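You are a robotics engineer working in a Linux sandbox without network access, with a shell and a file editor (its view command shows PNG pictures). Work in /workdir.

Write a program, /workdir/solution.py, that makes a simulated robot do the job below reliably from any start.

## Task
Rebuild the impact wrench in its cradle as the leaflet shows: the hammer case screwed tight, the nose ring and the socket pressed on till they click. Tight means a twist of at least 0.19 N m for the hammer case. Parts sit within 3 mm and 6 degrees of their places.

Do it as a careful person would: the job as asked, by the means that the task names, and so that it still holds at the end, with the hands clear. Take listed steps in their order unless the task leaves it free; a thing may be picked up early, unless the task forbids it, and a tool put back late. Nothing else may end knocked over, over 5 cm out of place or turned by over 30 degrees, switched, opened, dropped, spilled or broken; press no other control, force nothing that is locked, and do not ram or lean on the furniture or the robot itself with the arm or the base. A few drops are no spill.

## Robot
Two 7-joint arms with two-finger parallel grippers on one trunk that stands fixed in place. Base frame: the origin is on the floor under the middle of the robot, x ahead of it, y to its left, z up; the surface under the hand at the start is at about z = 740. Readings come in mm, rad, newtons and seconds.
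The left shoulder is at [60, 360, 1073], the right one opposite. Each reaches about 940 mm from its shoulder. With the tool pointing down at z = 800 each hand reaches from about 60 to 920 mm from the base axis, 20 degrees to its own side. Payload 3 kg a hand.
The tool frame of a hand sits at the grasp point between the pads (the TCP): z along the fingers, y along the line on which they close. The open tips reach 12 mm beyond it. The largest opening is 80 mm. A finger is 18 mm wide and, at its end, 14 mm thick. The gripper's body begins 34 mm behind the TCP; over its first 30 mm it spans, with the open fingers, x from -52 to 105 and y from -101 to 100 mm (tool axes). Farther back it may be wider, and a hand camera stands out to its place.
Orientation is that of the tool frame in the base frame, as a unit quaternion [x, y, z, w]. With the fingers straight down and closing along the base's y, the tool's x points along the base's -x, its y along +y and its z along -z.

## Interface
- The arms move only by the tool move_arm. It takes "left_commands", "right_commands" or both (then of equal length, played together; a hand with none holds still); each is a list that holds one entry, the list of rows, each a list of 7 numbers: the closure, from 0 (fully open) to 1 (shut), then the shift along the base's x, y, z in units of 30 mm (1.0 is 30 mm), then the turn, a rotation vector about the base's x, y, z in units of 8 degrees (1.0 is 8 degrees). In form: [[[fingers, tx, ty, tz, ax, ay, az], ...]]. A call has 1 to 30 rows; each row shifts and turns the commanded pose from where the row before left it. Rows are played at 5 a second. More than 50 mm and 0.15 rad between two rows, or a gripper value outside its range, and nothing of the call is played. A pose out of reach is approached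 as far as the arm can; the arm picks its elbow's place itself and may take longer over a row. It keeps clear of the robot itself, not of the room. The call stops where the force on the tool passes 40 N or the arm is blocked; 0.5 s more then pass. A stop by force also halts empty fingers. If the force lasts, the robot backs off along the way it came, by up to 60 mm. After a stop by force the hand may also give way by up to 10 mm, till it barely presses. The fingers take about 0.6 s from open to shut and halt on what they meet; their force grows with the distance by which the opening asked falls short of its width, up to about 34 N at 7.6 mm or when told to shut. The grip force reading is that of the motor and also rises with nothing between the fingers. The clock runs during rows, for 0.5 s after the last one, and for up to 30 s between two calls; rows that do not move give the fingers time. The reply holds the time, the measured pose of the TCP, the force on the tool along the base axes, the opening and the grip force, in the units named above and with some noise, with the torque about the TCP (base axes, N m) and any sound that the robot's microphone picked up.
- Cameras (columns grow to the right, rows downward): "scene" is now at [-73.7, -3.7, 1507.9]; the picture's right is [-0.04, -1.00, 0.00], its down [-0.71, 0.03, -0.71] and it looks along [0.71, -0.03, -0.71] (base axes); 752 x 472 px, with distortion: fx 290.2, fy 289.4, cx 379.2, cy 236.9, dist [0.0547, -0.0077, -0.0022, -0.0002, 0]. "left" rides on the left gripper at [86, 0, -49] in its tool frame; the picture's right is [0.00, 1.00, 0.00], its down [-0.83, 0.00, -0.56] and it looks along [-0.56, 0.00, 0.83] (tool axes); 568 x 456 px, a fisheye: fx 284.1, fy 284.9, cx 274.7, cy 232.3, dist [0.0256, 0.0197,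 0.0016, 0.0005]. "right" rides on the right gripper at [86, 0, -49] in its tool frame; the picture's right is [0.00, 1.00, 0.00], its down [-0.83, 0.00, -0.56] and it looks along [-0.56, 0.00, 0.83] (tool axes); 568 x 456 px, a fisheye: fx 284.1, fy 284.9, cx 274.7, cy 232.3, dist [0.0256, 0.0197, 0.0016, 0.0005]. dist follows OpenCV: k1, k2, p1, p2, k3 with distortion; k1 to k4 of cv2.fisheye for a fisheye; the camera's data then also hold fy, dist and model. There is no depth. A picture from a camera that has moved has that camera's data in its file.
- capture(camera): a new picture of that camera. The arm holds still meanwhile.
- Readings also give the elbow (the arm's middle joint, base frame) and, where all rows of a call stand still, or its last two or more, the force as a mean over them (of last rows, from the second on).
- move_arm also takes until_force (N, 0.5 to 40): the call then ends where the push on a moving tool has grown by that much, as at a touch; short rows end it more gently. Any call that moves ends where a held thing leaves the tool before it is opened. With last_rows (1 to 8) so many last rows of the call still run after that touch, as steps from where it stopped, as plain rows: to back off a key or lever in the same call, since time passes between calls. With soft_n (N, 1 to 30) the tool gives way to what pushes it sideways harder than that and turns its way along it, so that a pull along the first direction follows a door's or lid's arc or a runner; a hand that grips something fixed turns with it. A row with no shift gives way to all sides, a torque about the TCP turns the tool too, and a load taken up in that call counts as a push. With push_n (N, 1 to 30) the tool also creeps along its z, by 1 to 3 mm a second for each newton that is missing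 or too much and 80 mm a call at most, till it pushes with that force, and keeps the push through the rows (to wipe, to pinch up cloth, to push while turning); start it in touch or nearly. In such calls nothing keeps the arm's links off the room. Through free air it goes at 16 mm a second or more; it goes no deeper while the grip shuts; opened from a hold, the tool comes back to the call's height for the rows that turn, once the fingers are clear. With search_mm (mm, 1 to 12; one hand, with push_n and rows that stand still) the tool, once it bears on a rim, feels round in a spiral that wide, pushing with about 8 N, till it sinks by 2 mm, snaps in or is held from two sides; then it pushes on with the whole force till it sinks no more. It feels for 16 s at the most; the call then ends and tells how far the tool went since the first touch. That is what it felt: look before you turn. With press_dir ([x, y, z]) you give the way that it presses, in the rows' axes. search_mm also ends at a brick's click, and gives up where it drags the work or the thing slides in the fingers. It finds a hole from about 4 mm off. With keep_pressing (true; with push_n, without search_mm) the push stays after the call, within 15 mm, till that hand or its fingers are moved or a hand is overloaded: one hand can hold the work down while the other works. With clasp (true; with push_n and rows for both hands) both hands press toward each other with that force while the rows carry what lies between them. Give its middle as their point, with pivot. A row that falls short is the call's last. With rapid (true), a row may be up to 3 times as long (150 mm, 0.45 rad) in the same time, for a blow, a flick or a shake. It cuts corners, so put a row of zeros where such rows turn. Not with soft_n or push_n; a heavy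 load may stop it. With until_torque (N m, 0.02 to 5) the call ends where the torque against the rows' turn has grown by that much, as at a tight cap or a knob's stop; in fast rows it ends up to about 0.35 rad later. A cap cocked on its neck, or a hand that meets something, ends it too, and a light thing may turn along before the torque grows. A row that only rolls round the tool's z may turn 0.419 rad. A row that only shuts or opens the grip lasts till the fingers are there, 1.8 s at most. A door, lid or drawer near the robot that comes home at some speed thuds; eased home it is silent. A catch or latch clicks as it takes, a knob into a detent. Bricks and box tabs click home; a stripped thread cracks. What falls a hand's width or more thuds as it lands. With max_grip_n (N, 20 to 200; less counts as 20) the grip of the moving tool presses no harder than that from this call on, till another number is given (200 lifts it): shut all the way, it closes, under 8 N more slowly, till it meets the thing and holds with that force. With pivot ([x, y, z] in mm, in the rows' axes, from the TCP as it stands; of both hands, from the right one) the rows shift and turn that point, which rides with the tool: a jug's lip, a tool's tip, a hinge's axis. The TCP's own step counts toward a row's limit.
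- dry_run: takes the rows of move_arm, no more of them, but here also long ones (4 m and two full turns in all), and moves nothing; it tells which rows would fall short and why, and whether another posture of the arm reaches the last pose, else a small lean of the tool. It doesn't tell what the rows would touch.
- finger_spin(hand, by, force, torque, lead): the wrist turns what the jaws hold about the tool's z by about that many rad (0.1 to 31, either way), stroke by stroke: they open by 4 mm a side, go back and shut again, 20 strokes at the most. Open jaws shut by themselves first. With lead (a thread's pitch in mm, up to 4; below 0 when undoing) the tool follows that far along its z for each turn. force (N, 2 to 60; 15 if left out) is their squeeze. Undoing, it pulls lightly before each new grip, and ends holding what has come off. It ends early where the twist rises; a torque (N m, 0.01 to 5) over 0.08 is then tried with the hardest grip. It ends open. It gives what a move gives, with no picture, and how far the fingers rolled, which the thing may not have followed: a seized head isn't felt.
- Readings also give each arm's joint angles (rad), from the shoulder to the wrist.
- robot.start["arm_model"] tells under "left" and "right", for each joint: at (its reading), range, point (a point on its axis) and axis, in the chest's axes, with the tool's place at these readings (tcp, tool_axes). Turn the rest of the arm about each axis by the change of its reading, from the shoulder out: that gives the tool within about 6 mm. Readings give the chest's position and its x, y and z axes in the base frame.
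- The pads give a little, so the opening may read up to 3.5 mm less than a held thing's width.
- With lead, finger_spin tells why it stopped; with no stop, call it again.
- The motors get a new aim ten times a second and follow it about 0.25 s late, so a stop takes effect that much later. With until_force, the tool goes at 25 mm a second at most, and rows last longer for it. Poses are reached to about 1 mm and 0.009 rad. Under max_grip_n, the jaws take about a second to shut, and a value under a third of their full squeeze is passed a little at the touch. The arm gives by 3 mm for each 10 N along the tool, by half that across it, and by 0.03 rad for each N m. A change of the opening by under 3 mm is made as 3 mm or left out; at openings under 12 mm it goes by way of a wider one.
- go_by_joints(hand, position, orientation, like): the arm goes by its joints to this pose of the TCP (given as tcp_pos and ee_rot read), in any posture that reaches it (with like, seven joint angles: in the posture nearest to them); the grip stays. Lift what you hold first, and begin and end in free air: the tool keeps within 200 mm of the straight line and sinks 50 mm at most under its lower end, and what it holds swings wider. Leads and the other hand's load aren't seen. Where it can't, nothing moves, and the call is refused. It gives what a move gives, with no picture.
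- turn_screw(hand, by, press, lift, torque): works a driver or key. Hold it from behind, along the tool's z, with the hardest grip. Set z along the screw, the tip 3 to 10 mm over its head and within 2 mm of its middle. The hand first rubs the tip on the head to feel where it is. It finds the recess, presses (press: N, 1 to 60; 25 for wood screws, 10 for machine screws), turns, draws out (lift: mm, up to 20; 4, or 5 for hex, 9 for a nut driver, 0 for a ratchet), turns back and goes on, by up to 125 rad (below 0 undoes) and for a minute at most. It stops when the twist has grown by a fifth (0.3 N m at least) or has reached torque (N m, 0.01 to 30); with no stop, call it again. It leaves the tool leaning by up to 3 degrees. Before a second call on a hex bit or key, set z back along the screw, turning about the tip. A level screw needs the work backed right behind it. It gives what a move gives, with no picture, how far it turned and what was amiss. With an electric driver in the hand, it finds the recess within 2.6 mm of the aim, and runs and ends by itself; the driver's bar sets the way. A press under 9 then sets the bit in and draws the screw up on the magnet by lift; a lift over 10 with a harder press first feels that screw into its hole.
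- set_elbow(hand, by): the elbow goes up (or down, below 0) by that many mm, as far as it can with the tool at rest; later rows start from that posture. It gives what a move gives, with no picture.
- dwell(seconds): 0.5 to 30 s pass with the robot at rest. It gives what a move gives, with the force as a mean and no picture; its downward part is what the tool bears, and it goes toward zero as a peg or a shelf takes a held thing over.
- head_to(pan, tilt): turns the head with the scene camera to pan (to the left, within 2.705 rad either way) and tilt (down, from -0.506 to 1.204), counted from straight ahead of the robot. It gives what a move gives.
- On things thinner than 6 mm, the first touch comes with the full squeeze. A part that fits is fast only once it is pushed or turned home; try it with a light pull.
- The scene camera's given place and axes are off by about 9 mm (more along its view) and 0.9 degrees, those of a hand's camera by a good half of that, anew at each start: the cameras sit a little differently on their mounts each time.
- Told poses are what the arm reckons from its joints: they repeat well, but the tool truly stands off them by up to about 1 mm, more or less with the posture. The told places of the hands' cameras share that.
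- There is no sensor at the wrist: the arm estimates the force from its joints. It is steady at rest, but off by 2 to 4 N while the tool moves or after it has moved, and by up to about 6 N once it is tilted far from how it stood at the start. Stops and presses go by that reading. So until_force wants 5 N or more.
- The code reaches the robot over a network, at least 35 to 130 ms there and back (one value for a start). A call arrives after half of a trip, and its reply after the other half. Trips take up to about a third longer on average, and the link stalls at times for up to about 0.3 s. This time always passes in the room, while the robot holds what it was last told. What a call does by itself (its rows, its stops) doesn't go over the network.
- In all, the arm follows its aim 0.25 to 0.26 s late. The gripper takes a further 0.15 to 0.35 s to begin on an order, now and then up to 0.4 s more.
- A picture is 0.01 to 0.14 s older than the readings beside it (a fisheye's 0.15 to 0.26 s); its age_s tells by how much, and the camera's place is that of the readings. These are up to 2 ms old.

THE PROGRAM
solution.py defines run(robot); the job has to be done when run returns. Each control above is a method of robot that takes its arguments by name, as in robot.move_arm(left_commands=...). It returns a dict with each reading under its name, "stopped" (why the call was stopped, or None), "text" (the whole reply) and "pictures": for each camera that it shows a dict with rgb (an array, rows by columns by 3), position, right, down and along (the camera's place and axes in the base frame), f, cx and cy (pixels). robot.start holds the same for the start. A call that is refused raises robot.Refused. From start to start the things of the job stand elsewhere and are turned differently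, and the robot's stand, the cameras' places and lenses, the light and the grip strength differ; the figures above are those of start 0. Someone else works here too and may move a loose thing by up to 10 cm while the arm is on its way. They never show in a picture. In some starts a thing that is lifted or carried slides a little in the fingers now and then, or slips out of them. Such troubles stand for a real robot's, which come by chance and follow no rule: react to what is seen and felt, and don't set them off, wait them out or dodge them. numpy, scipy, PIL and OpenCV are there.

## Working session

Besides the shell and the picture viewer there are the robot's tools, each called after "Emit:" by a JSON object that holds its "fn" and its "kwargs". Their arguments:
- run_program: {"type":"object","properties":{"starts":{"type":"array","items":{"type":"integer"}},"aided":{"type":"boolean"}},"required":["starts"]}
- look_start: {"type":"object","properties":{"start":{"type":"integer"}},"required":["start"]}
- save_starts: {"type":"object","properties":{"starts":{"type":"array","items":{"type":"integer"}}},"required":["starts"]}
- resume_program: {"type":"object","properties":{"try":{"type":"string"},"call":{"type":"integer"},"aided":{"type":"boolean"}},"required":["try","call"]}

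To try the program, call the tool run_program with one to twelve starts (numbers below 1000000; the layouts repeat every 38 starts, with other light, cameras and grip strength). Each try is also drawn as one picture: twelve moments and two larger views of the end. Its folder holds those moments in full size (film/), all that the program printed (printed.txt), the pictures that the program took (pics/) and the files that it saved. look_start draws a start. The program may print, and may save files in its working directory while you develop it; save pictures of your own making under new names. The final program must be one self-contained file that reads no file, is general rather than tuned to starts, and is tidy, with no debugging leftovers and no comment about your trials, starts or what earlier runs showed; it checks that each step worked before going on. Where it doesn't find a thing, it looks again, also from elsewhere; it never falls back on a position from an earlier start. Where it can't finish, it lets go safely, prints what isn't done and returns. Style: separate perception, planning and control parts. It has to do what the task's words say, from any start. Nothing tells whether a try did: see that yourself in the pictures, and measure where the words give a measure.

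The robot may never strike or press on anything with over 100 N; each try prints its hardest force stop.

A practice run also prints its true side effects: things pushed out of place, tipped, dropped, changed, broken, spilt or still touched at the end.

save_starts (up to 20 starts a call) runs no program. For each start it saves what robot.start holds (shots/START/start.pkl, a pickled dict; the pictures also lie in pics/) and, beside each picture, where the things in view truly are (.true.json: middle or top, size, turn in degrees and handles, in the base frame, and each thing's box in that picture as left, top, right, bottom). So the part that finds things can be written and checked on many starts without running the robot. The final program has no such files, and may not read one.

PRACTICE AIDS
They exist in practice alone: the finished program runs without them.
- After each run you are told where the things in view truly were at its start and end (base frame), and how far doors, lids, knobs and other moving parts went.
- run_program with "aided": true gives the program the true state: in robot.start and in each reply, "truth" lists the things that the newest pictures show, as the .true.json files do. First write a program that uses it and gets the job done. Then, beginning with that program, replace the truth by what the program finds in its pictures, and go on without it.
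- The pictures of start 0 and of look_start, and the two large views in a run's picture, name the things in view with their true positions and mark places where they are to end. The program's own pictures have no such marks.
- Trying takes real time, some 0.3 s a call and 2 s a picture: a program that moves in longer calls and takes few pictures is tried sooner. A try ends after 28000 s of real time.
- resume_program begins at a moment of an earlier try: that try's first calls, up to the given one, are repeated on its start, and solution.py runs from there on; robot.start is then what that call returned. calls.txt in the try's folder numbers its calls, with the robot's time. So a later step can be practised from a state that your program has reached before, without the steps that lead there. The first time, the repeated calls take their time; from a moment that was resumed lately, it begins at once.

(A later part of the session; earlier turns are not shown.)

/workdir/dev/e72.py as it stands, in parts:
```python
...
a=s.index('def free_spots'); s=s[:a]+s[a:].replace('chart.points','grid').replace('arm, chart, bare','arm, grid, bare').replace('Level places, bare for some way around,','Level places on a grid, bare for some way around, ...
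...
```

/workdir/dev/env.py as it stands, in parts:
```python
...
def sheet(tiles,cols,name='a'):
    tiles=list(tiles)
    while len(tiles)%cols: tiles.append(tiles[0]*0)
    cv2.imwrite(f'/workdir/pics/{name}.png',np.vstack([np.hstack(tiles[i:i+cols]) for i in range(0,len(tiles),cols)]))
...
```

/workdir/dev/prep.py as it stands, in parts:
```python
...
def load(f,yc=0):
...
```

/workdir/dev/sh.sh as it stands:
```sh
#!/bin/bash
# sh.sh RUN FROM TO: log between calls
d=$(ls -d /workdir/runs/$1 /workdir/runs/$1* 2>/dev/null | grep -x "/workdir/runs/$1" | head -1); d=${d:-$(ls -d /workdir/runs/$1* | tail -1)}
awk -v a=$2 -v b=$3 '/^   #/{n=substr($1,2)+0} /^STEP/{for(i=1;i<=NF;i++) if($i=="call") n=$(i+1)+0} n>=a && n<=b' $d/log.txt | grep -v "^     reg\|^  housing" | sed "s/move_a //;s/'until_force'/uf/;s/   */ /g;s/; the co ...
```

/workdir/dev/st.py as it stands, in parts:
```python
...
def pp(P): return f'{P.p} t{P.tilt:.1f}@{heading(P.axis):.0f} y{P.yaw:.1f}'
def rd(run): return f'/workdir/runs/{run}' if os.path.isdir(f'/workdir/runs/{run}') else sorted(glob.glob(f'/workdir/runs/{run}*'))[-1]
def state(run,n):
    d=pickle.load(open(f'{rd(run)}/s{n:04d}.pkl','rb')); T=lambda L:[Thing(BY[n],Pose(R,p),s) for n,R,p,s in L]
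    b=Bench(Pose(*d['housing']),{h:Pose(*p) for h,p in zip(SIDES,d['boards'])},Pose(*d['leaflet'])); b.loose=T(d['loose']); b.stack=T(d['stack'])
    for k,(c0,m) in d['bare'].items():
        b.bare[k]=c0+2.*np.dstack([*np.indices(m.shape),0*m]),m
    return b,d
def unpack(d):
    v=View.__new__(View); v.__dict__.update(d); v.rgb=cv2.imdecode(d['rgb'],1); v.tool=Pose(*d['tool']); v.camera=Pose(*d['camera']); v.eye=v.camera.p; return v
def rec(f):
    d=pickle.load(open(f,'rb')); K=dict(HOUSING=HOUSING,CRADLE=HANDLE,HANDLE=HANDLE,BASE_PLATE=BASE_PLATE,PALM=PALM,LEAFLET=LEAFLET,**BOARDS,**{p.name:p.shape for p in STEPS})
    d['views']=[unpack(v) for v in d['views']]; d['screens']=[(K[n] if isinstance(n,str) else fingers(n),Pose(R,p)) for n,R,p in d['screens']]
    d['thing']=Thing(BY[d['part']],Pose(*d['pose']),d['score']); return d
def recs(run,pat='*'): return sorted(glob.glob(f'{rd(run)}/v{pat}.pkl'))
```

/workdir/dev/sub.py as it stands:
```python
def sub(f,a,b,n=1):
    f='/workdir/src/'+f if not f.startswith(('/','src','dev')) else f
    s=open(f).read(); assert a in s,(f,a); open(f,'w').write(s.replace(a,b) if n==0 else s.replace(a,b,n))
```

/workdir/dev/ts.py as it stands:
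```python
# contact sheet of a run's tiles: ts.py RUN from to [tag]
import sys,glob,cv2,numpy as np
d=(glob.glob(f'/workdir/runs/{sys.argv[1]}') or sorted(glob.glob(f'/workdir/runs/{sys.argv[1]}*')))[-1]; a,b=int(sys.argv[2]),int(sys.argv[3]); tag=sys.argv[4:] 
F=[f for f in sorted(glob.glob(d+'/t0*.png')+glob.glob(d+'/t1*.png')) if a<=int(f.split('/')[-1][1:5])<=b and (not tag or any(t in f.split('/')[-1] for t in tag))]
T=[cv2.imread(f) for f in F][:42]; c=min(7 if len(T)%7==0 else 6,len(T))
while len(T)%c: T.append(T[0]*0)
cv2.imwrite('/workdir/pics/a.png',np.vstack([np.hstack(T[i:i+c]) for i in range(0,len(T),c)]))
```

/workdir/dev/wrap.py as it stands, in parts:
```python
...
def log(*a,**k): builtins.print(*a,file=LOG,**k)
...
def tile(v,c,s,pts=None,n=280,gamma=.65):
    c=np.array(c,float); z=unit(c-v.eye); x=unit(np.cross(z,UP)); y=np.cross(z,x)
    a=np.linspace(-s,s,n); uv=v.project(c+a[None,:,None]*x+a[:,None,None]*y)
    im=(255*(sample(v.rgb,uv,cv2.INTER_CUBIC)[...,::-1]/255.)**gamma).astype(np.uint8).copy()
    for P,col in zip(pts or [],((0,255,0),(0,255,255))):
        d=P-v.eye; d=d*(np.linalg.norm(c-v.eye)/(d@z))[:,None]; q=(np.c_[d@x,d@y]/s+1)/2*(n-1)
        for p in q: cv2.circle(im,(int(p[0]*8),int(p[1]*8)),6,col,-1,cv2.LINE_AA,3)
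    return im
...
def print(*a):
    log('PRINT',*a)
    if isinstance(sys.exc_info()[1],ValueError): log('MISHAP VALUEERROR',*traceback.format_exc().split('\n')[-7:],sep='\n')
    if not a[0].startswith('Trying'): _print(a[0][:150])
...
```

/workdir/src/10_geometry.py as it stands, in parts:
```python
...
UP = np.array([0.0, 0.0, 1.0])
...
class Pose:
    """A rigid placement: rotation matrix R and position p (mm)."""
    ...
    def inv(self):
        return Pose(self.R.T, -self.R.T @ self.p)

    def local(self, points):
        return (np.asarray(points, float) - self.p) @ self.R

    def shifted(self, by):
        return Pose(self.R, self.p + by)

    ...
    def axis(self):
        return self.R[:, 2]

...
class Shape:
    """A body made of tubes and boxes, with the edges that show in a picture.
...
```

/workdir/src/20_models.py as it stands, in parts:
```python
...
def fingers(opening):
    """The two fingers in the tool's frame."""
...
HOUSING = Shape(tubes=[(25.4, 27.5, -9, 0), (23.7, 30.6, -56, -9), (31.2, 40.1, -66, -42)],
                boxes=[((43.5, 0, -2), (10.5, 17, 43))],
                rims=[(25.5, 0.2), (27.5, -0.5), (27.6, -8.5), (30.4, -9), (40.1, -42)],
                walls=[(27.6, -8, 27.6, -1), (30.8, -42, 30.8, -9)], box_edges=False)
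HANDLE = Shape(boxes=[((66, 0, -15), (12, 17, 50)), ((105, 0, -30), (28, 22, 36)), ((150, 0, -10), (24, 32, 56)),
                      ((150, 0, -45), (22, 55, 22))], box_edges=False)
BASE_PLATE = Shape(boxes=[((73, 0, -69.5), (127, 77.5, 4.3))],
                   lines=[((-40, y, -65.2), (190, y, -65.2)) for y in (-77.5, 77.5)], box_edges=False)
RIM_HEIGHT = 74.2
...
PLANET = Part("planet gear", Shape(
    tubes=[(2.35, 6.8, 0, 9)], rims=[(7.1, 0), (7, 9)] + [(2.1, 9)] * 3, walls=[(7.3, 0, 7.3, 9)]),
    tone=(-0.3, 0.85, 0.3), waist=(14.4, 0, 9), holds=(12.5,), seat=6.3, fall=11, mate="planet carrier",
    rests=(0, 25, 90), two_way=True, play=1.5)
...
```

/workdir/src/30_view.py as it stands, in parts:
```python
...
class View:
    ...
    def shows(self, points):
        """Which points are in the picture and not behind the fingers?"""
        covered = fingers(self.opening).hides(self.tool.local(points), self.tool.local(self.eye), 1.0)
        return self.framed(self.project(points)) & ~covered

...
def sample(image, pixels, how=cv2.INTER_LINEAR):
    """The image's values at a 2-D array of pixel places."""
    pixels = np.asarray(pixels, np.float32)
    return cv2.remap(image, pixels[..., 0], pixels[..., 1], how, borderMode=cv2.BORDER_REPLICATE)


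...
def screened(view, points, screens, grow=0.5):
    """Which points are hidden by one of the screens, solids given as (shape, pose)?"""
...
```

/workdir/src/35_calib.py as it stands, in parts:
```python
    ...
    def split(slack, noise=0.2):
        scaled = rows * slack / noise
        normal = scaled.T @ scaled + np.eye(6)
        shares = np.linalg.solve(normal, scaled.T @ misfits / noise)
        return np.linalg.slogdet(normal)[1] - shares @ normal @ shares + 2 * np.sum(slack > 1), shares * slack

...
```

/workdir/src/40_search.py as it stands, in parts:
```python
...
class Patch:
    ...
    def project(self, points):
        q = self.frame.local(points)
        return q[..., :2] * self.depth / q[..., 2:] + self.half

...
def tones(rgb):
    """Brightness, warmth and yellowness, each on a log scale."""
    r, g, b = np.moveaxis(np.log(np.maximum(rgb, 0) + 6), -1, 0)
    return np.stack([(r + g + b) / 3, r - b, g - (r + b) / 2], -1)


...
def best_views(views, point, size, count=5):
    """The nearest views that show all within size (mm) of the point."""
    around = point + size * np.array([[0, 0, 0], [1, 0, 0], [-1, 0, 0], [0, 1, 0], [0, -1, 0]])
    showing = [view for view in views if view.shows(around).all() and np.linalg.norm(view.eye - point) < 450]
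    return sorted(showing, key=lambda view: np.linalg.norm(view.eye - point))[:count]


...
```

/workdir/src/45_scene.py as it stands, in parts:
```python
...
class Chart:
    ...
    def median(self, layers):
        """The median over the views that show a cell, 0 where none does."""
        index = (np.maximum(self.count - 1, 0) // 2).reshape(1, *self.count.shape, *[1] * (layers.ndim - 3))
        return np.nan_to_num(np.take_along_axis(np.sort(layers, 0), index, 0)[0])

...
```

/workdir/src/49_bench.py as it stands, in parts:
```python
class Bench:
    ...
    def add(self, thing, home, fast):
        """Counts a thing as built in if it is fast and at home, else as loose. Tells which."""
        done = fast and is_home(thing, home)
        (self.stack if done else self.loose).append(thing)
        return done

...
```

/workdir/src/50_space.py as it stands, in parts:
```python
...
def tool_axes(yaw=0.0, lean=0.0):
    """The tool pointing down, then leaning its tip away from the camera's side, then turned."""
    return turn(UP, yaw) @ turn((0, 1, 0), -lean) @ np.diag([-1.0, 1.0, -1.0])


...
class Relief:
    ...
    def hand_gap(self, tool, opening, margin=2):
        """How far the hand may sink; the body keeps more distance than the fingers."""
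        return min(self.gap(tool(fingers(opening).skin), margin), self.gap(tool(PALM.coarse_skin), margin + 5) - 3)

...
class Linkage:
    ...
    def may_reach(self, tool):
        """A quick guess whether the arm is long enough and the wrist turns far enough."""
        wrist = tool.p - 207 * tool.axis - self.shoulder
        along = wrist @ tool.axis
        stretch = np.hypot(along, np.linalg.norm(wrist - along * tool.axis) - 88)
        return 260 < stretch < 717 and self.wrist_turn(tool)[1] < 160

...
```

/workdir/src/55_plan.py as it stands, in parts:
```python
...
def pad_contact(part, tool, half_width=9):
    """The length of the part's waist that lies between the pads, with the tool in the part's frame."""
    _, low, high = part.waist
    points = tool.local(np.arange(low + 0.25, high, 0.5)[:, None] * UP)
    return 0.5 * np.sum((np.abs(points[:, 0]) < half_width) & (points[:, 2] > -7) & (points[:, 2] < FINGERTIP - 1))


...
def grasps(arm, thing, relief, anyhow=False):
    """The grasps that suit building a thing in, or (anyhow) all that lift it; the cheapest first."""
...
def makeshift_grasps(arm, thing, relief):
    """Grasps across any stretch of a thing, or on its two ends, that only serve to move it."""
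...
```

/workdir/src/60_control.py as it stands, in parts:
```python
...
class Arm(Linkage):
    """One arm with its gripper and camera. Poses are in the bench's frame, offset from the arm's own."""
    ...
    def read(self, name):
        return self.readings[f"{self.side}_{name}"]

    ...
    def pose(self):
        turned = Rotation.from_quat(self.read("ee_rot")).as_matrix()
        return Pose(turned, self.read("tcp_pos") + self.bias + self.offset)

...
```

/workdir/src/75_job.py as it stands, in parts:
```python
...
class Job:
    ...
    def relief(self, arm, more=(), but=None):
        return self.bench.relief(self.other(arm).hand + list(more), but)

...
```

```bash
cd /workdir && dev/sh.sh 050_start114 386 412 230; echo; grep -h -A3 "plan cost" runs/050_start114/log.txt | tail -4 | cut -c1-200
```

```text
 #386 r10 [664.1 0.6 949.6] F[-0.4 1.7 -0.7] w37.2 E-265,1285 q-0.2,1.0 
 seated nose ri [664.94 -0.25 889.67] t0.1@69 y74.7 s0.70
 off [-0.41 -0.9 -0.53]
STEP 16 socket call 388 t=1113s cpu=217
 #389 r9 [664.4 -0.2 980.6] F[0.8 1.3 -1.9] w80.1 E-264,1294 q-0.2,1.1 
 #391 r22 [664.2 -0.1 982.9] F[-1.6 0.4 -1. ] w80.1 E-296,1284 q-0.4,1.1 
 fit_squ anvil [664.5 0.39 871.91] t0.1@162 y50.3 s0.34
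 fit_squ anvil [664.92 0.78 871.91] t0.1@172 y70.6 s0.38
 fit_squ anvil [665.14 1.1 871.99] t0.1@170 y80.5 s0.49
 fit_squ anvil [665.26 0.97 872.04] t0.1@162 y82.5 s0.50
 fit_squ anvil [665.14 0.85 872.01] t0.1@153 y83.7 s0.49
 fit_squ anvil [665.25 0.59 871.97] t0.1@148 y87.5 s0.47
 fit_squ anvil [664.97 0.87 871.9 ] t0.1@149 y97.6 s0.41
 fit_squ anvil [664.67 0.22 871.83] t0.1@153 y111.5 s0.39
 fit_squ anvil [665.13 0.75 871.97] t0.1@157 y126.7 s0.33
 drive anvil [665.26 0.97 872.04] t0.1@162 y82.5 s0.50
 #393 r23 [742.6 -391.7 829.8] F[-1.4 1. -0.5] w80.1 E-404,1254 q-0.2,0.8 
 #395 r23 [742.5 -391.9 829.8] F[-1.4 -0.1 -0.7] w80.1 E-345,1255 q0.2,0.8 
 rec socket [749.59 -373.68 753.88] t88.0@-109 y-109.6 s0.61
 groove 0.035
 groove 0.122
 plan cost 11.1 grasp [747.67 -379.18 764.17] lean 32 yaw 71 home [665.17 1. 902.2 ] t0.0@0 y82.5 fall 0.0
 #397 r20 [755.4 -354. 805.8] F[-0.4 1.2 0.8] w40.0 E-309,1186 q-0.4,1.2 
 reach_f socket [737.36 -409.65 755.2 ] t92.0@71 y71.1 s0.67
 #399 r15 {uf: 8} [747.3 -378.6 763.8] F[0.3 0.9 2.4] w40.0 E-318,1171 q-0.5,1.1 
 #400 r4 [746.8 -378.6 763.8] F[-0.3 1. 3.5] w27.5 E-317,1172 q-0.5,1.1 
 swing [0.16 1.01 -0.1 1.32 -0.46 1.12 -0.87] > [1.61 0.45 -1.13 1.98 0.53 0.77 1.67]
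 #401 r3 [746.5 -379. 818.5] F[-1. 1.5 -1.9] w27.5 E-318,1205 q-0.5,1.2 
 #402 go_by_ r0 [718.9 -230.8 875. ] F[0.1 1.2 -1. ] w27.5 E-229,1255 q-0.2,1.0 
 #403 go_by_ r0 [669.7 -109.5 952.2] F[0.1 0.5 -2. ] w27.5 E-186,1304 q0.2,0.9 
 #404 go_by_ r0 [602.4 -25. 1023.1] F[-0.8 1.6 -1.6] w0.0 E-195,1346 q0.5,0.8 stopped (right hand): the held thing left the tool {'heard': 'thud'}
 #405 r4 [602.5 -25. 1023.1] F[-0.7 1.6 -1.5] w9.9 E-195,1346 q0.5,0.8 {'heard': 'thud'}
 MISHAP the fingers do not hold the socket
PRINT Trying again: the fingers do not hold the socket.
STEP 16 socket call 405 t=1135s cpu=222 DOUBT
 #406 r22 [664. 0.8 1006. ] F[-1.1 -1. -1.7] w80.1 E-186,1290 q0.3,1.2 
 #408 r22 [664.4 0.7 1005.6] F[-0.9 2.9 -0.7] w80.1 E-219,1299 q0.1,1.1 
 seated socket [664.83 1.21 902.21] t0.1@123 y82.5 s0.10
 off [-0.35 0.21 0.01]
 rec socket [662.15 -2.84 909.51] t40.1@-37 y-35.0 s0.30
STEP 16 socket call 409 t=1142s cpu=224
 #410 r26 [574.4 -135.7 919.4] F[-0.9 0.6 -0.4] w80.1 E-237,1352 q0.3,0.8 
 #412 r18 [576. -400.7 919.7] F[-0.9 -0.6 -1.2] w80.1 E-316,1370 q0.3,0.7 

  plan cost 11.1 grasp [ 747.67 -379.18  764.17] lean 32 yaw 71 home [665.17   1.   902.2 ] t0.0@0 y82.5 fall 0.0
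   #397 move_a r20  [ 755.4 -354.   805.8] F[-0.4  1.2  0.8] w40.0 E-309,1186 q-0.4,1.2  
  reach_f socket [ 737.36 -409.65  755.2 ] t92.0@71 y71.1 s0.67
   #399 move_a r15 {'until_force': 8} [ 747.3 -378.6  763.8] F[0.3 0.9 2.4] w40.0 E-318,1171 q-0.5,1.1  
```

```bash
cd /workdir/dev && cat > t71.py <<'E'
import re,glob,os,numpy as np
np.set_printoptions(precision=0,suppress=True,linewidth=170)
rows=[];picks=0
for run in sorted(glob.glob('/workdir/runs/03[0-9]_*')+glob.glob('/workdir/runs/04[0-69]_*')+glob.glob('/workdir/runs/05*')):
    if not os.path.exists(run+'/log.txt'): continue
    L=open(run+'/log.txt').read().split('\n'); part=None; last=None
    clock={int(l.split()[0]):float(l.split()[1]) for l in open(run+'/calls.txt') if re.match(r'\d+ \d',l)}
    for i,l in enumerate(L):
        if l.startswith('STEP'): part=re.match(r'STEP \d+ (.*) call',l)[1]
        m=re.match(r'\s+#(\d+) .*?\[([^\]]*)\] F',l)
        if l.startswith('  reach_f'): grip=i
        if m and 'left the tool' in l:
            p=np.array(m[2].split(),float); q=None
            for k in L[i:]:
                f=re.match(r'  found '+part+r' \[([^\]]*)\]',k)
                if f: q=np.array(f[1].split(),float); break
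            g=[re.match(r'\s+#(\d+) .*?\[([^\]]*)\] F',x) for x in L[grip:i]]; g=[x for x in g if x]
            if len(g)<2: continue
            rows.append((os.path.basename(run),part,np.array(g[1][2].split(),float),p,q))
seen=set()
for r in sorted(rows,key=lambda r:r[3][2]):
    key=(r[0][4:],r[1],tuple((r[3]/20).round()))
    if key in seen: continue
    seen.add(key)
    print(r[0][4:],r[1][:10],'from',r[2][:2],'at',r[3],'->',None if r[4] is None else (r[4]-r[3])[:2],'' if r[4] is None else int(np.linalg.norm((r[4]-r[3])[:2])))
E
python3 t71.py
```

```text
start27 cam shaft from [631. 528.] at [665. 480. 777.] -> [2. 6.] 6
start114 planet car from [576. 371.] at [599. 274. 788.] -> [-11.  40.] 40
start33 rotor from [871. 264.] at [836. 298. 788.] -> [ 30. -29.] 41
start61 ring gear from [553. 345.] at [584. 252. 789.] -> [-15.  54.] 55
start31 planet gea from [809. 330.] at [782. 269. 789.] -> [17. 39.] 42
start63 socket from [ 699. -237.] at [545. -81. 790.] -> [11.  2.] 11
start102 socket from [ 860. -434.] at [ 659. -298.  791.] -> [  8. -19.] 20
start109 rotor from [869. 265.] at [794. 345. 795.] -> [11. -9.] 14
start67 cam shaft from [645. 389.] at [649. 318. 795.] -> [-7. 65.] 65
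start6 spring from [ 565. -141.] at [597. -96. 798.] -> [-29. -34.] 45
start20 cam shaft from [648. 488.] at [651. 403. 802.] -> [  2. -61.] 61
start24 bearing pl from [564. 253.] at [601. 161. 802.] -> [-15.  52.] 53
start75 planet gea from [774. 156.] at [730.  62. 803.] -> [17. 36.] 39
start13 bearing pl from [624.  67.] at [641.  -2. 805.] -> [-9. 36.] 36
start58 cam shaft from [686. 290.] at [682. 227. 806.] -> [-1. 52.] 52
start109 ring gear from [821. 182.] at [772. 126. 808.] -> [36. 36.] 51
start89 cam shaft from [706. 116.] at [696.  64. 809.] -> [ 9. 52.] 52
start79 cam shaft from [729. 267.] at [713. 174. 809.] -> [14. 40.] 42
start109 cam shaft from [719. 296.] at [707. 231. 810.] -> [13. 62.] 63
start87 stator from [940. 340.] at [826. 200. 812.] -> [38. 49.] 61
start3 planet gea from [790. 202.] at [738.  60. 812.] -> [ 7. 35.] 35
start69 socket from [ 677. -409.] at [ 660. -322.  812.] -> [  9. -56.] 56
start1 stator from [615. 354.] at [630. 245. 814.] -> [-9. 66.] 66
start9 planet gea from [776. 156.] at [713.  27. 817.] -> [19. 34.] 39
start20 planet gea from [784. 294.] at [715. 138. 817.] -> [18. 34.] 38
start20 stator from [560. 268.] at [582. 215. 818.] -> [-18.  51.] 54
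start58 cam shaft from [696. 385.] at [684. 233. 819.] -> [ 2. 57.] 56
start29 hammer from [ 618. -318.] at [ 635. -202.  819.] -> [-10. -62.] 62
start63 hammer from [ 615. -386.] at [ 633. -267.  820.] -> [ -9. -61.] 61
start87 hammer cas from [ 518. -178.] at [ 518. -178.  823.] -> [134. 125.] 183
start102 planet gea from [774. 334.] at [707. 128. 823.] -> [10. 35.] 36
start105 rotor from [557. 150.] at [588. 107. 827.] -> [74. -2.] 74
start105 ring gear from [771. 194.] at [710.  87. 827.] -> [20. 34.] 40
start92 rotor from [838. 215.] at [778. 124. 828.] -> [ 2. 16.] 15
start110 planet gea from [764. 276.] at [693.  59. 833.] -> [11. 30.] 31
start75 stator from [648. 188.] at [659.  19. 833.] -> [-3. 34.] 34
start58 hammer cas from [ 820. -176.] at [ 806. -160.  836.] -> [58.  2.] 58
start65 ring gear from [838. 262.] at [774. 185. 836.] -> [20. 24.] 31
start89 ring gear from [727.  40.] at [701. -17. 839.] -> [ 9. 29.] 30
start31 planet gea from [809. 330.] at [694.  85. 842.] -> [22. 32.] 38
start115 stator from [614. 355.] at [665.   0. 843.] -> None 
start32 rotor from [507. 236.] at [507. 236. 844.] -> [16. -1.] 15
start72 ring gear from [834. 224.] at [718.  37. 845.] -> [26. 32.] 41
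start83 stator from [570. 362.] at [666.  -1. 846.] -> None 
start56 stator from [660. 132.] at [ 665. -100.  846.] -> None 
start119 stator from [793. 151.] at [660.   3. 847.] -> None 
start24 stator from [841. 379.] at [663.   1. 847.] -> None 
start29 ring gear from [771. 193.] at [712.  85. 849.] -> [29. 53.] 60
start48 rotor from [593. 278.] at [646.  74. 852.] -> [44. 40.] 59
start102 hammer cas from [ 628. -457.] at [ 666. -402.  855.] -> [  5. -37.] 37
start31 socket from [ 681. -414.] at [ 692. -304.  858.] -> None 
start63 cam shaft from [666. 106.] at [666.   5. 863.] -> [-3. 73.] 73
start118 planet gea from [784. 296.] at [697.  58. 866.] -> [12. 30.] 32
start107 anvil from [ 692. -183.] at [679. -85. 869.] -> [-25. -26.] 35
start27 cam shaft from [658.  54.] at [664.  50. 880.] -> [ 45. 118.] 126
start105 ring gear from [730. 121.] at [685.  39. 886.] -> [20. 31.] 37
start107 stator from [674. 119.] at [667.  35. 890.] -> [12. 34.] 35
start102 spring from [ 741. -142.] at [690. -46. 900.] -> [ -3. -11.] 11
start72 socket from [ 739. -431.] at [ 666. -234.  907.] -> [ 26. -22.] 33
start1 anvil from [ 527. -273.] at [639. -94. 910.] -> [  7. -40.] 41
start119 spring from [ 552. -211.] at [650. -26. 913.] -> [-43. -76.] 87
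start93 nose ring from [ 775. -310.] at [666.  -1. 948.] -> None 
start15 nose ring from [ 590. -292.] at [666.  -0. 948.] -> None 
start79 nose ring from [ 784. -414.] at [666. -99. 951.] -> None 
start72 socket from [ 699. -253.] at [ 629. -117.  951.] -> [  41. -191.] 195
start24 socket from [ 724. -467.] at [618. -69. 985.] -> [44. 13.] 45
start53 socket from [ 725. -404.] at [616. -59. 990.] -> [-38.   7.] 38
start114 socket from [ 747. -379.] at [ 602.  -25. 1023.] -> [-123.  -78.] 145
```

```bash
cd /workdir && dev/sh.sh 050_start118 184 222 200 | grep -v "^ found"; cd dev; python3 ts.py 050_start118 186 222; grep "  board\|  housing" ../runs/050_start118/log.txt | head -5
```

```text
 #184 l16 [601.6 60.7 920.1] F[1.5 -0.5 -0.8] w80.0 E244,1332 q0.1,0.8 
 #186 l14 [688.1 95.9 920.4] F[-0.2 -1.4 -0.7] w80.0 E261,1296 q0.0,0.9 
 SEARCH left ['planet gear']
 board [698.76 265.07 739.83] t0.0@19 y0.0 s0.71
STEP 6 planet gear call 187 t=633s cpu=132
 #188 l27 [709.3 87.6 836.1] F[1.5 -0.9 -0.5] w80.0 E305,1235 q-0.4,0.9 
 #190 l22 [709.7 87.7 826.6] F[0. -3.2 -0.1] w80.0 E254,1238 q-0.0,0.8 
 rec planet [708.76 87.69 740.19] t0.0@103 y179.8 s0.71
 plan None
 shove (array([708.76, 87.69, 759.44]), 21, array([-24., 0., 0.]))
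 #192 l30 [709.4 122.9 793.5] F[3.6 0.1 -0.6] w20.7 E298,1226 q1.1,0.9 
 #193 l1 [709.4 122.9 793.6] F[3.4 0.3 -0.6] w20.7 E298,1226 q1.1,0.9 
 reach_f planet [708.94 87.59 740.19] t0.0@-116 y179.8 s0.72
 #195 l15 {uf: 8} [709.4 90.7 760.9] F[1.9 2.7 0.7] w20.7 E284,1199 q1.2,0.8 stopped in row 12 (left hand): touch 
 #196 l10 [709.3 125.5 796.3] F[1.6 0. -1.8] w20.7 E300,1228 q1.1,0.9 
 MISHAP the fingers met something on their way to the planet gear
PRINT Trying again: the fingers met something on their way to the planet gear.
STEP 6 planet gear call 196 t=654s cpu=136
 #197 l30 [709.3 99.6 825. ] F[0.1 -0.6 -0.7] w79.6 E299,1246 q0.1,0.7 
 #198 l17 [709.3 88.3 836.9] F[-0.6 -2. 0.6] w79.6 E304,1236 q-0.4,0.9 
 #200 l22 [709.5 89.2 827. ] F[0.8 -1.2 -2.5] w79.6 E252,1239 q0.0,0.8 
 rec planet [708.95 87.74 740.66] t0.0@-12 y-89.9 s0.67
 plan None
 shove (array([708.95, 87.74, 759.91]), 21, array([24., -0., 0.]))
 #202 l9 [710.2 100.6 809. ] F[-0.3 0.8 -0.2] w20.7 E293,1239 q0.2,0.6 
 reach_f planet [709.11 87.63 740.66] t0.0@42 y-89.9 s0.77
 #204 l15 {uf: 8} [709.7 89.4 764.3] F[1.9 0. 1.8] w20.7 E282,1210 q0.2,0.6 stopped in row 13 (left hand): touch 
 #205 l10 [709.6 102.4 812.1] F[0.7 -1.7 -1. ] w20.7 E292,1242 q0.2,0.6 
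 MISHAP the fingers met something on their way to the planet gear
PRINT Trying again: the fingers met something on their way to the planet gear.
STEP 6 planet gear call 205 t=673s cpu=141
 #206 l23 [709.7 87. 836.3] F[0.6 -0.8 0.4] w80.0 E307,1234 q-0.4,0.9 
 #208 l18 [695.7 93.3 801.7] F[0.6 -0.4 0.3] w80.0 E267,1254 q-0.1,0.3 
 rec planet [708.77 87.64 740.26] t0.0@-12 y-89.9 s0.71
 plan None
 shove (array([708.77, 87.64, 759.51]), 21, array([-24., 0., 0.]))
 #210 l30 [710.2 121.8 793.2] F[3.6 0.1 -1.7] w20.7 E310,1225 q1.1,0.8 
 #211 l5 [710. 121.7 793.4] F[3.5 0.3 -1.9] w20.7 E310,1226 q1.1,0.8 
 reach_f planet [709.07 87.66 740.26] t0.0@-44 y-89.9 s0.68
 #213 l15 {uf: 8} [710.3 90.2 761. ] F[1.3 2.3 -1.1] w20.7 E297,1198 q1.1,0.8 stopped in row 13 (left hand): touch 
 #214 l15 {uf: 10} [686.3 89.6 761.9] F[2.4 1.9 0.5] w20.7 E298,1214 q1.1,0.7 
 #215 l3 [688.1 90. 761.8] F[1.4 1.3 0.9] w20.7 E298,1213 q1.1,0.7 
 #216 l9 [688. 125.8 796.3] F[1. 0.9 0.6] w20.7 E315,1241 q1.1,0.8 
STEP 6 planet gear call 216 t=692s cpu=144
 #217 l14 [689.4 88.7 841.6] F[0.2 -2.7 -0.6] w80.0 E214,1256 q0.3,0.8 
 #219 l23 [689.7 89.1 826.1] F[0.6 -1.1 -1.7] w80.0 E268,1253 q-0.1,0.8 
 rec planet [689.43 87.16 740.67] t0.0@162 y-89.9 s0.65
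 plan None
 shove None
 MISHAP the planet gear cannot be taken as it lies
PRINT Trying again: the planet gear cannot be taken as it lies.
STEP 6 planet gear call 220 t=703s cpu=148
 #221 l15 [575.8 134.5 921. ] F[-0.8 0.1 -1.2] w80.0 E293,1359 q0.0,0.7 
  housing [664.7    0.74 815.1 ] t0.0@-97 y-0.4 0.6136564348411251
  housing [664.42   0.5  814.35] t0.0@122 y0.3 0.5318279013412545
  board [699.28 265.51 739.87] t0.0@-33 y0.0 s0.62
  board [ 725.53 -242.4   739.83] t0.0@-67 y1.2 s0.48
  board [698.76 265.07 739.83] t0.0@19 y0.0 s0.71
```

View /workdir/pics/a.png

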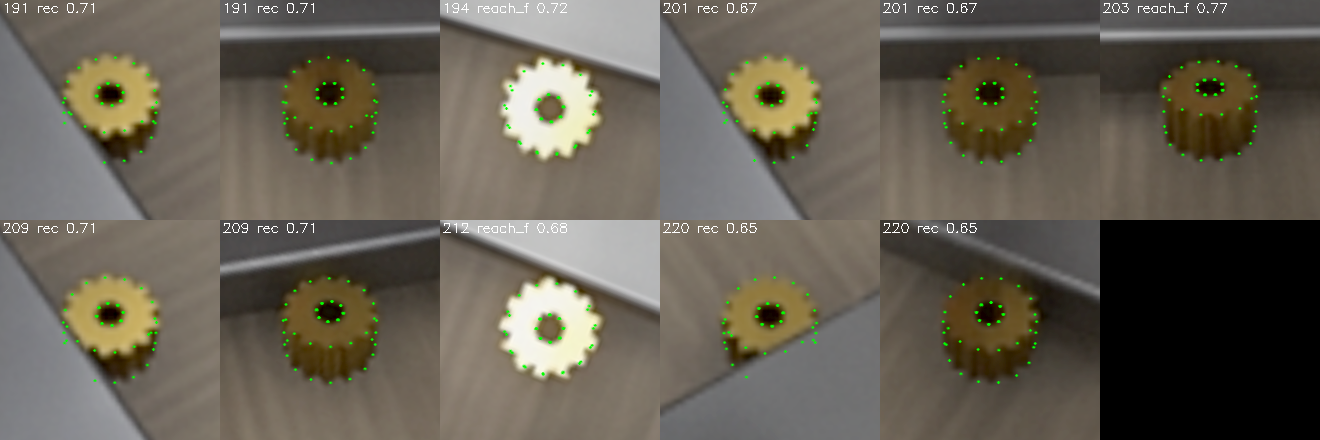

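```bash
cd /workdir && grep -E -A5 "^  shove \(" runs/050_start118/log.txt | grep -E "shove|until_force': 8|reach_f" | cut -c1-150; cd dev; cat > t72.py <<'E'
from st import *
import types
b,d=state('050_start118',196)
start=pickle.load(open('/workdir/shots/117/start.pkl','rb'))
print({k:(a['offset'],a['bias']) for k,a in d['arms'].items()}, pp(b.housing))
arm=Arm(None,'left',{**start,**d['readings']})
t=[t for t in b.loose if t.part is PLANET][0]; print(pp(t.pose))
rel=b.relief(but=t)
print(len(grasps(arm,t,rel)),len(grasps(arm,t,rel,True)),len(makeshift_grasps(arm,t,rel)))
for yaw in (-90,90):
  for sl in (-60,-45,-30,-20,0,20,30,45,60):
    tool=t.pose.shifted(0); tool=Pose(tool_axes(yaw,sl),t.pose(12.5*UP))
    gap=min(rel.hand_gap(tool,w) for w in (22.4,14.4)); T=tool.shifted(-max(0,.4-gap)/-tool.axis[2]*tool.axis)
    print(yaw,sl,tool.axis,'reach',arm.may_reach(tool),'gap %.1f'%gap,'fing %.1f'%rel.gap(tool(fingers(22.4).skin),2),'contact',pad_contact(PLANET,t.pose.inv()@T))
E
python3 t72.py
```

```text
  shove (array([708.76,  87.69, 759.44]), 21, array([-24.,   0.,   0.]))
  reach_f planet  [708.94  87.59 740.19] t0.0@-116 y179.8 s0.72
   #195 move_a l15 {'until_force': 8} [709.4  90.7 760.9] F[1.9 2.7 0.7] w20.7 E284,1199 q1.2,0.8 stopped in row 12 (left hand): touch 
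  shove (array([708.95,  87.74, 759.91]), 21, array([24., -0.,  0.]))
  reach_f planet  [709.11  87.63 740.66] t0.0@42 y-89.9 s0.77
   #204 move_a l15 {'until_force': 8} [709.7  89.4 764.3] F[1.9 0.  1.8] w20.7 E282,1210 q0.2,0.6 stopped in row 13 (left hand): touch 
  shove (array([708.77,  87.64, 759.51]), 21, array([-24.,   0.,   0.]))
  reach_f planet  [709.07  87.66 740.26] t0.0@-44 y-89.9 s0.68
   #213 move_a l15 {'until_force': 8} [710.3  90.2 761. ] F[ 1.3  2.3 -1.1] w20.7 E297,1198 q1.1,0.8 stopped in row 13 (left hand): touch 
  shove (array([689.48,  87.44, 759.86]), 21, array([24., -0.,  0.]))
  reach_f planet  [689.38  87.24 740.61] t0.0@-163 y179.7 s0.79
   #314 move_a l15 {'until_force': 8} [689.   88.1 764.6] F[0.9 1.  0.3] w20.7 E338,1209 q-0.2,0.5 stopped in row 12 (left hand): touch 
  shove (array([689.35,  87.32, 760.01]), 21, array([24., -0.,  0.]))
  reach_f planet  [689.42  87.09 740.76] t0.0@-115 y89.9 s0.80
   #364 move_a l15 {'until_force': 8} [689.6  87.6 764.8] F[ 1.3  1.4 -0.2] w21.4 E330,1212 q-0.1,0.5 stopped in row 12 (left hand): touch 
  shove (array([689.35,  87.58, 760.16]), 21, array([24., -0.,  0.]))
  reach_f planet  [689.3   87.61 740.91] t0.0@-75 y0.0 s0.76
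   #396 move_a l15 {'until_force': 8} [689.2  89.5 764.1] F[ 0.6 -0.5 -0.6] w21.1 E297,1221 q0.1,0.5 stopped in row 15 (left hand): touch 
  shove (array([689.25,  87.43, 760.09]), 21, array([24., -0.,  0.]))
  reach_f planet  [689.33  87.38 740.84] t0.0@-84 y-179.9 s0.79
   #413 move_a l15 {'until_force': 8} [689.4  88.7 764.5] F[1.1 1.3 0.2] w21.1 E295,1221 q0.1,0.5 stopped in row 13 (left hand): touch 
{'left': (array([-0.14, -0.12,  0.6 ]), array([-0.18,  0.41, -0.05])), 'right': (array([ 0.14,  0.12, -0.8 ]), array([-0.61, -0.18,  0.67]))} [664.56   0.62 814.72] t0.0@0 y-0.0
[708.76  87.69 740.19] t0.0@103 y179.8
0 0 0
-90 -60 [-0.    0.87 -0.5 ] reach False gap -128.1 fing -3.0 contact 0.0
-90 -45 [-0.    0.71 -0.71] reach True gap -110.3 fing -2.2 contact 0.0
-90 -30 [-0.    0.5  -0.87] reach True gap -92.2 fing -2.2 contact 0.0
-90 -20 [-0.    0.34 -0.94] reach True gap -80.6 fing -1.7 contact 0.0
-90 0 [ 0.  0. -1.] reach True gap -8.8 fing -8.8 contact 0.0
-90 20 [ 0.   -0.34 -0.94] reach True gap -6.3 fing -6.3 contact 0.5
-90 30 [ 0.   -0.5  -0.87] reach True gap -12.2 fing -6.3 contact 0.0
-90 45 [ 0.   -0.71 -0.71] reach True gap -43.0 fing -6.6 contact 0.0
-90 60 [ 0.   -0.87 -0.5 ] reach True gap -70.8 fing -7.5 contact 0.0
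90 -60 [-0.   -0.87 -0.5 ] reach True gap -21.2 fing -7.5 contact 0.0
90 -45 [-0.   -0.71 -0.71] reach True gap -6.6 fing -6.6 contact 0.0
90 -30 [-0.   -0.5  -0.87] reach True gap -12.8 fing -6.3 contact 0.0
90 -20 [-0.   -0.34 -0.94] reach True gap -28.5 fing -6.3 contact 0.0
90 0 [ 0.  0. -1.] reach True gap -57.0 fing -8.8 contact 0.0
90 20 [ 0.    0.34 -0.94] reach False gap -91.5 fing -1.7 contact 0.0
90 30 [ 0.    0.5  -0.87] reach False gap -109.6 fing -2.2 contact 0.0
90 45 [ 0.    0.71 -0.71] reach False gap -143.2 fing -2.2 contact 0.0
90 60 [ 0.    0.87 -0.5 ] reach False gap -177.7 fing -3.0 contact 0.0
```

```bash
cd /workdir/dev; python3 -c "
import json
for t in json.load(open('/workdir/shots/117/pics/000_scene.true.json'))['things']:
    if 'cradle' in t['name'] or 'body' in t['name'] or 'board' in t['name']: print(t)
"; cat > t73.py <<'E'
from st import *
b,d=state('050_start118',196); H=b.housing
T=[]
for f in recs('050_start118','*_rec')[-14::5]+recs('050_start118','0203*'):
    for v in rec(f)['views']:
        P=np.vstack([H(np.c_[np.arange(0,90,6),np.full(15,y),np.full(15,z)]) for y,z in((77.5,-65.2),(77.5,-74.5))])
        T.append(tile(v,H((35,70,-62)),55,P,n=380))
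sheet(T[:6],3)
E
python3 t73.py
```

```text
(no output)
```

View /workdir/pics/a.png

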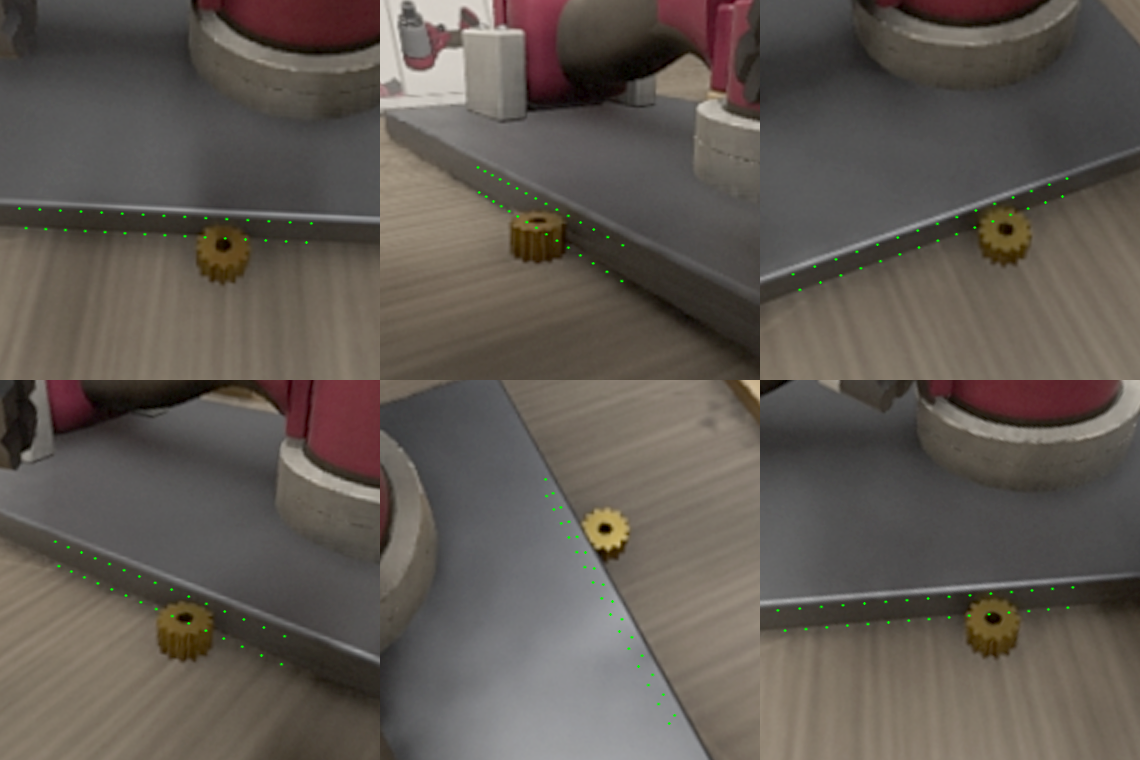

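```bash
cd /workdir/dev; python3 -c "
import json,glob
n=0
for f in glob.glob('/workdir/shots/*/pics/*.true.json'):
  for t in json.load(open(f))['things']:
    if 'cradle' in t['name'] and n<2: print(t); n+=1
"; cat > t73.py <<'E'
from st import *
run='050_start118'
b,d=state(run,196); H=b.housing
V=[unpack(v) for v in pickle.load(open(rd(run)+'/views.pkl','rb'))['left']]+[unpack(v) for v in pickle.load(open(rd(run)+'/views.pkl','rb'))['right']]
def box(x0,x1,y,z0,z1):
    c=[(x0,y),(x1,y),(x1,-y),(x0,-y)]; P=[]
    for a,e in zip(c,c[1:]+c[:1]):
        for z in(z0,z1): P.append(np.linspace((*a,z),(*e,z),int(np.hypot(a[0]-e[0],a[1]-e[1])/8)))
    return H(np.vstack(P))
P=box(-55,205,80,-74.4,-60.4)
T=[]
for c in ((-50,70,-62),(200,70,-62),(-50,-70,-62),(150,-40,-50)):
    for v in best_views(V,H(c),10,3): T.append(tile(v,H(c),55,P,n=330))
sheet(T[:12],4)
E
python3 t73.py
```

```text
(no output)
```

View /workdir/pics/a.png

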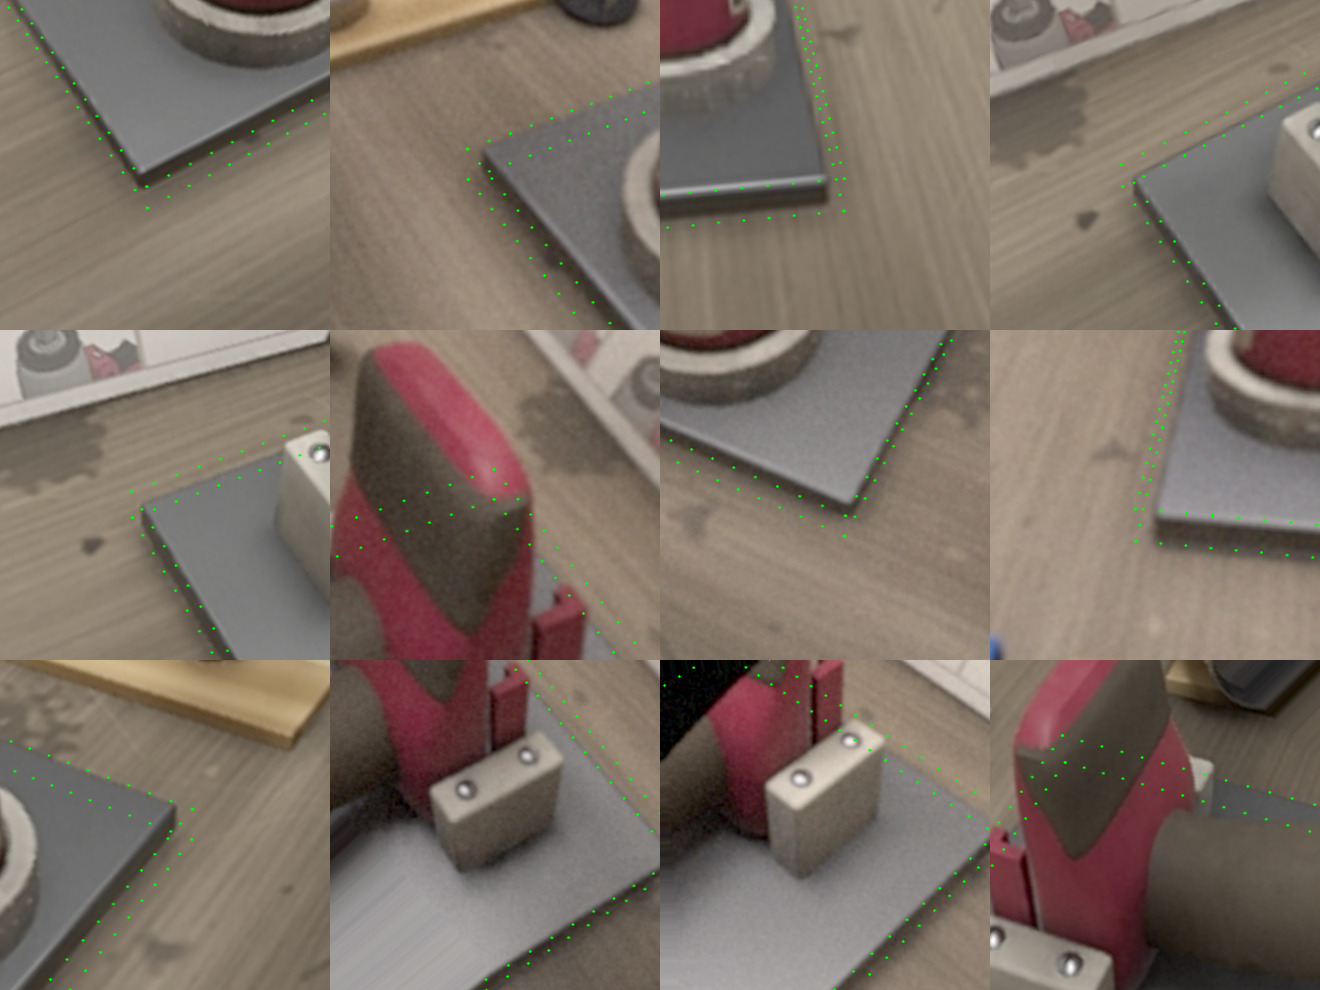

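```bash
cd /workdir/dev; cat > t74.py <<'E'
from st import *
rows={k:[] for k in ('side','front','back')}
for run in ['050_start118','050_start110','050_start111','049_start104','049_start100','050_start113']:
    b,d=state(run,30); H=b.housing
    W=pickle.load(open(rd(run)+'/views.pkl','rb')); V=[unpack(v) for s in W for v in W[s]]
    sc=[(HOUSING,H),(HANDLE,H)]
    for name,out,mk in [('side',np.array([0,1,0]),lambda w,z:np.c_[np.arange(-40,190,4.),np.full(58,w),np.full(58,z)]),('side',np.array([0,-1,0]),lambda w,z:np.c_[np.arange(-40,190,4.),np.full(58,-w),np.full(58,z)]),
                        ('front',np.array([-1,0,0]),lambda w,z:np.c_[np.full(35,-w+27),np.arange(-68,69,4.),np.full(35,z)]),('back',np.array([1,0,0]),lambda w,z:np.c_[np.full(35,w+123),np.arange(-68,69,4.),np.full(35,z)])]:
        for v in V:
            P=H(mk(78,-62)); ok=v.shows(P)&~screened(v,P,sc,8)&(np.linalg.norm(P-v.eye,axis=1)<330)
            if ok.sum()<12: continue
            e=H.local(v.eye); k=(e@out-(mk(78,-62)[0]@out))/(e[2]+62)
            ws=np.arange(60,100,.25)
            G=np.array([H(mk(w,-62))[ok] for w in ws]); im=sample(v.smooth,v.project(G),cv2.INTER_CUBIC)
            prof=np.median(tones(im),1); g=np.linalg.norm((prof[4:]-prof[:-4])*(1,4,4),axis=1); w=ws[2:-2]
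            pk=[i for i in range(1,len(g)-1) if g[i]>g[i-1] and g[i]>=g[i+1] and g[i]>0.35*g.max()]
            rows[name].append((k,[(w[i],round(g[i],2)) for i in pk]))
for n,R in rows.items():
    print(n)
    for k,p in sorted(R,key=lambda r:r[0])[::max(1,len(R)//16)]: print('  k %.2f'%k,' '.join('%.1f(%.1f)'%q for q in p))
E
python3 t74.py
```

```text
side
  k -1.00 79.8(0.3) 81.2(0.2)
  k 0.23 78.8(0.7)
  k 0.24 79.2(0.9) 81.8(0.4)
  k 0.25 79.8(0.6) 82.2(0.2)
  k 0.27 78.8(0.5) 79.2(0.5) 81.2(0.2)
  k 0.27 80.2(0.6) 82.5(0.2)
  k 0.27 79.2(0.5)
  k 0.28 79.5(0.9) 82.5(0.4)
  k 0.30 79.0(0.7) 82.0(0.2)
  k 0.32 79.0(0.6)
  k 0.33 79.5(0.9) 83.0(0.4)
  k 0.33 79.8(0.8)
  k 0.33 78.5(0.9) 82.2(0.3)
  k 0.34 80.5(0.6)
  k 0.35 80.5(0.6)
  k 0.36 79.8(0.7)
  k 0.36 79.8(0.8) 83.2(0.4)
  k 1.00 79.5(0.8) 88.0(0.3)
  k 1.02 81.0(0.6) 88.8(0.2)
  k 1.03 80.5(0.5) 88.2(0.2)
  k 1.12 81.5(0.8) 83.0(0.7) 91.5(0.4)
front
  k 0.53 77.2(0.7) 77.8(0.7) 81.2(0.3) 82.0(0.3)
  k 0.54 76.5(0.7) 81.2(0.3)
  k 0.54 77.8(0.8)
  k 0.56 77.2(0.8) 82.5(0.4)
  k 0.56 76.5(0.6)
  k 0.57 78.0(0.8) 82.2(0.3)
  k 0.58 76.5(0.6) 81.5(0.3)
  k 0.59 76.0(0.5) 76.5(0.5) 80.8(0.2)
  k 0.59 77.2(0.5) 81.2(0.2) 81.8(0.2)
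  k 0.60 77.5(0.7) 82.8(0.4)
  k 0.64 76.8(0.6) 82.2(0.5)
  k 0.65 77.2(0.7) 82.5(0.3)
back
```

```bash
cd /workdir && python3 - <<'E'
import sys; sys.path.insert(0,'dev')
from sub import sub
sub('20_models.py','''BASE_PLATE = Shape(boxes=[((73, 0, -69.5), (127, 77.5, 4.3))],
                   lines=[((-40, y, -65.2), (190, y, -65.2)) for y in (-77.5, 77.5)], box_edges=False)''','''BASE_PLATE = Shape(boxes=[((75, 0, -68.1), (125, 80, 6.1))],
                   lines=[((-40, y, -62.3), (190, y, -62.3)) for y in (-79.7, 79.7)], box_edges=False)''')
E
cat dev/t62.py; cat dev/t53.py
```

```text
from t31 import *
rng=np.random.default_rng(int(sys.argv[1])); T=float(sys.argv[2]); t0=time.time()
F=[f for p in ('036','037','039') for f in sorted(glob.glob(f'/workdir/runs/{p}_*/s0*.pkl'))]
C=Counter()
while time.time()-t0<T:
    f=F[rng.integers(len(F))]; run,n=f.split('/')[-2],int(f[-8:-4]); b,d=state(run,n)
    if len(b.stack)>16: continue
    part=b.next_part; th=next((t for t in b.loose if t.part is part),None)
    if th is None or part in (PLANET,SEAT,WASHER): continue
    rel=b.relief(but=th); P=th.pose
    if P.tilt<45: P=P.turned(swing(P.axis,UP),th.middle)
    P=P.shifted(rng.uniform(50,100)*level(rng.uniform(0,360))); pts=P(part.shape.skin); h=rel.heights(pts,5)
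    if np.ptp(h)>0.5 or h.max()>751: continue
    P=P.shifted((h.max()-pts[:,2].min())*UP); th.pose=P; arm=Sim(b.side_of(th.middle))
    vp=viewpoints(arm,th,b.relief(),b.screens(th))
    r='direct' if best_plan(arm,grasps(arm,th,rel),b.homes(part),rel,part.fall) else 'reloc' if relocation(arm,th,b.waiting_places(arm,th,b.relief()),b.homes(part),rel) else 'shove' if best_shove(arm,th,rel) else 'NONE'
    C[r]+=1
    if r in('NONE','shove') or not vp: print(r,'' if vp else 'NOVIEW',run,n,part.name,th.middle.round(),f't{P.tilt:.0f}@{heading(P.axis):.0f} r{np.hypot(*th.middle[:2]):.0f} d{np.linalg.norm((th.middle-arm.shoulder)[:2]):.0f} bore {b.housing.p[1]:.0f}',len(b.neighbours(th)),flush=True)
print(C)
# initial survey, compare with what the run found
from st import *
import re
from multiprocessing import Pool
def one(run):
    fs=sorted(glob.glob(run+'/s0*.pkl'))
    if not fs or not os.path.exists(run+'/views.pkl'): return ''
    n=int(fs[0][-8:-4]); b,d=state(run[14:],n); old=list(b.loose); b.loose=[]
    V={k:[unpack(v) for v in W] for k,W in pickle.load(open(run+'/views.pkl','rb')).items()}
    t=time.time(); k=STEPS.index(SEAT)
    b.explore('left',V['left'],STEPS[:k],False); b.explore('right',V['right'],STEPS[k:],False)
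    out=f'{run[14:]} {time.time()-t:.0f}s n={len(b.loose)}'
    D=lambda t:f'{t.part.name} {t.middle.round()} t{t.pose.tilt:.0f} s{t.score:.2f}'
    for t in b.loose:
        if not any(o.part is t.part and np.linalg.norm(o.middle-t.middle)<3 for o in old): out+='\n   new '+D(t)
    for t in old:
        if not any(o.part is t.part and np.linalg.norm(o.middle-t.middle)<3 for o in b.loose): out+='\n   old '+D(t)
    return out
runs=sorted(r for p in sys.argv[1:] for r in glob.glob(f'/workdir/runs/{p}*'))
with Pool(4) as p:
    for o in p.imap(one,runs): o and print(o,flush=True)
```

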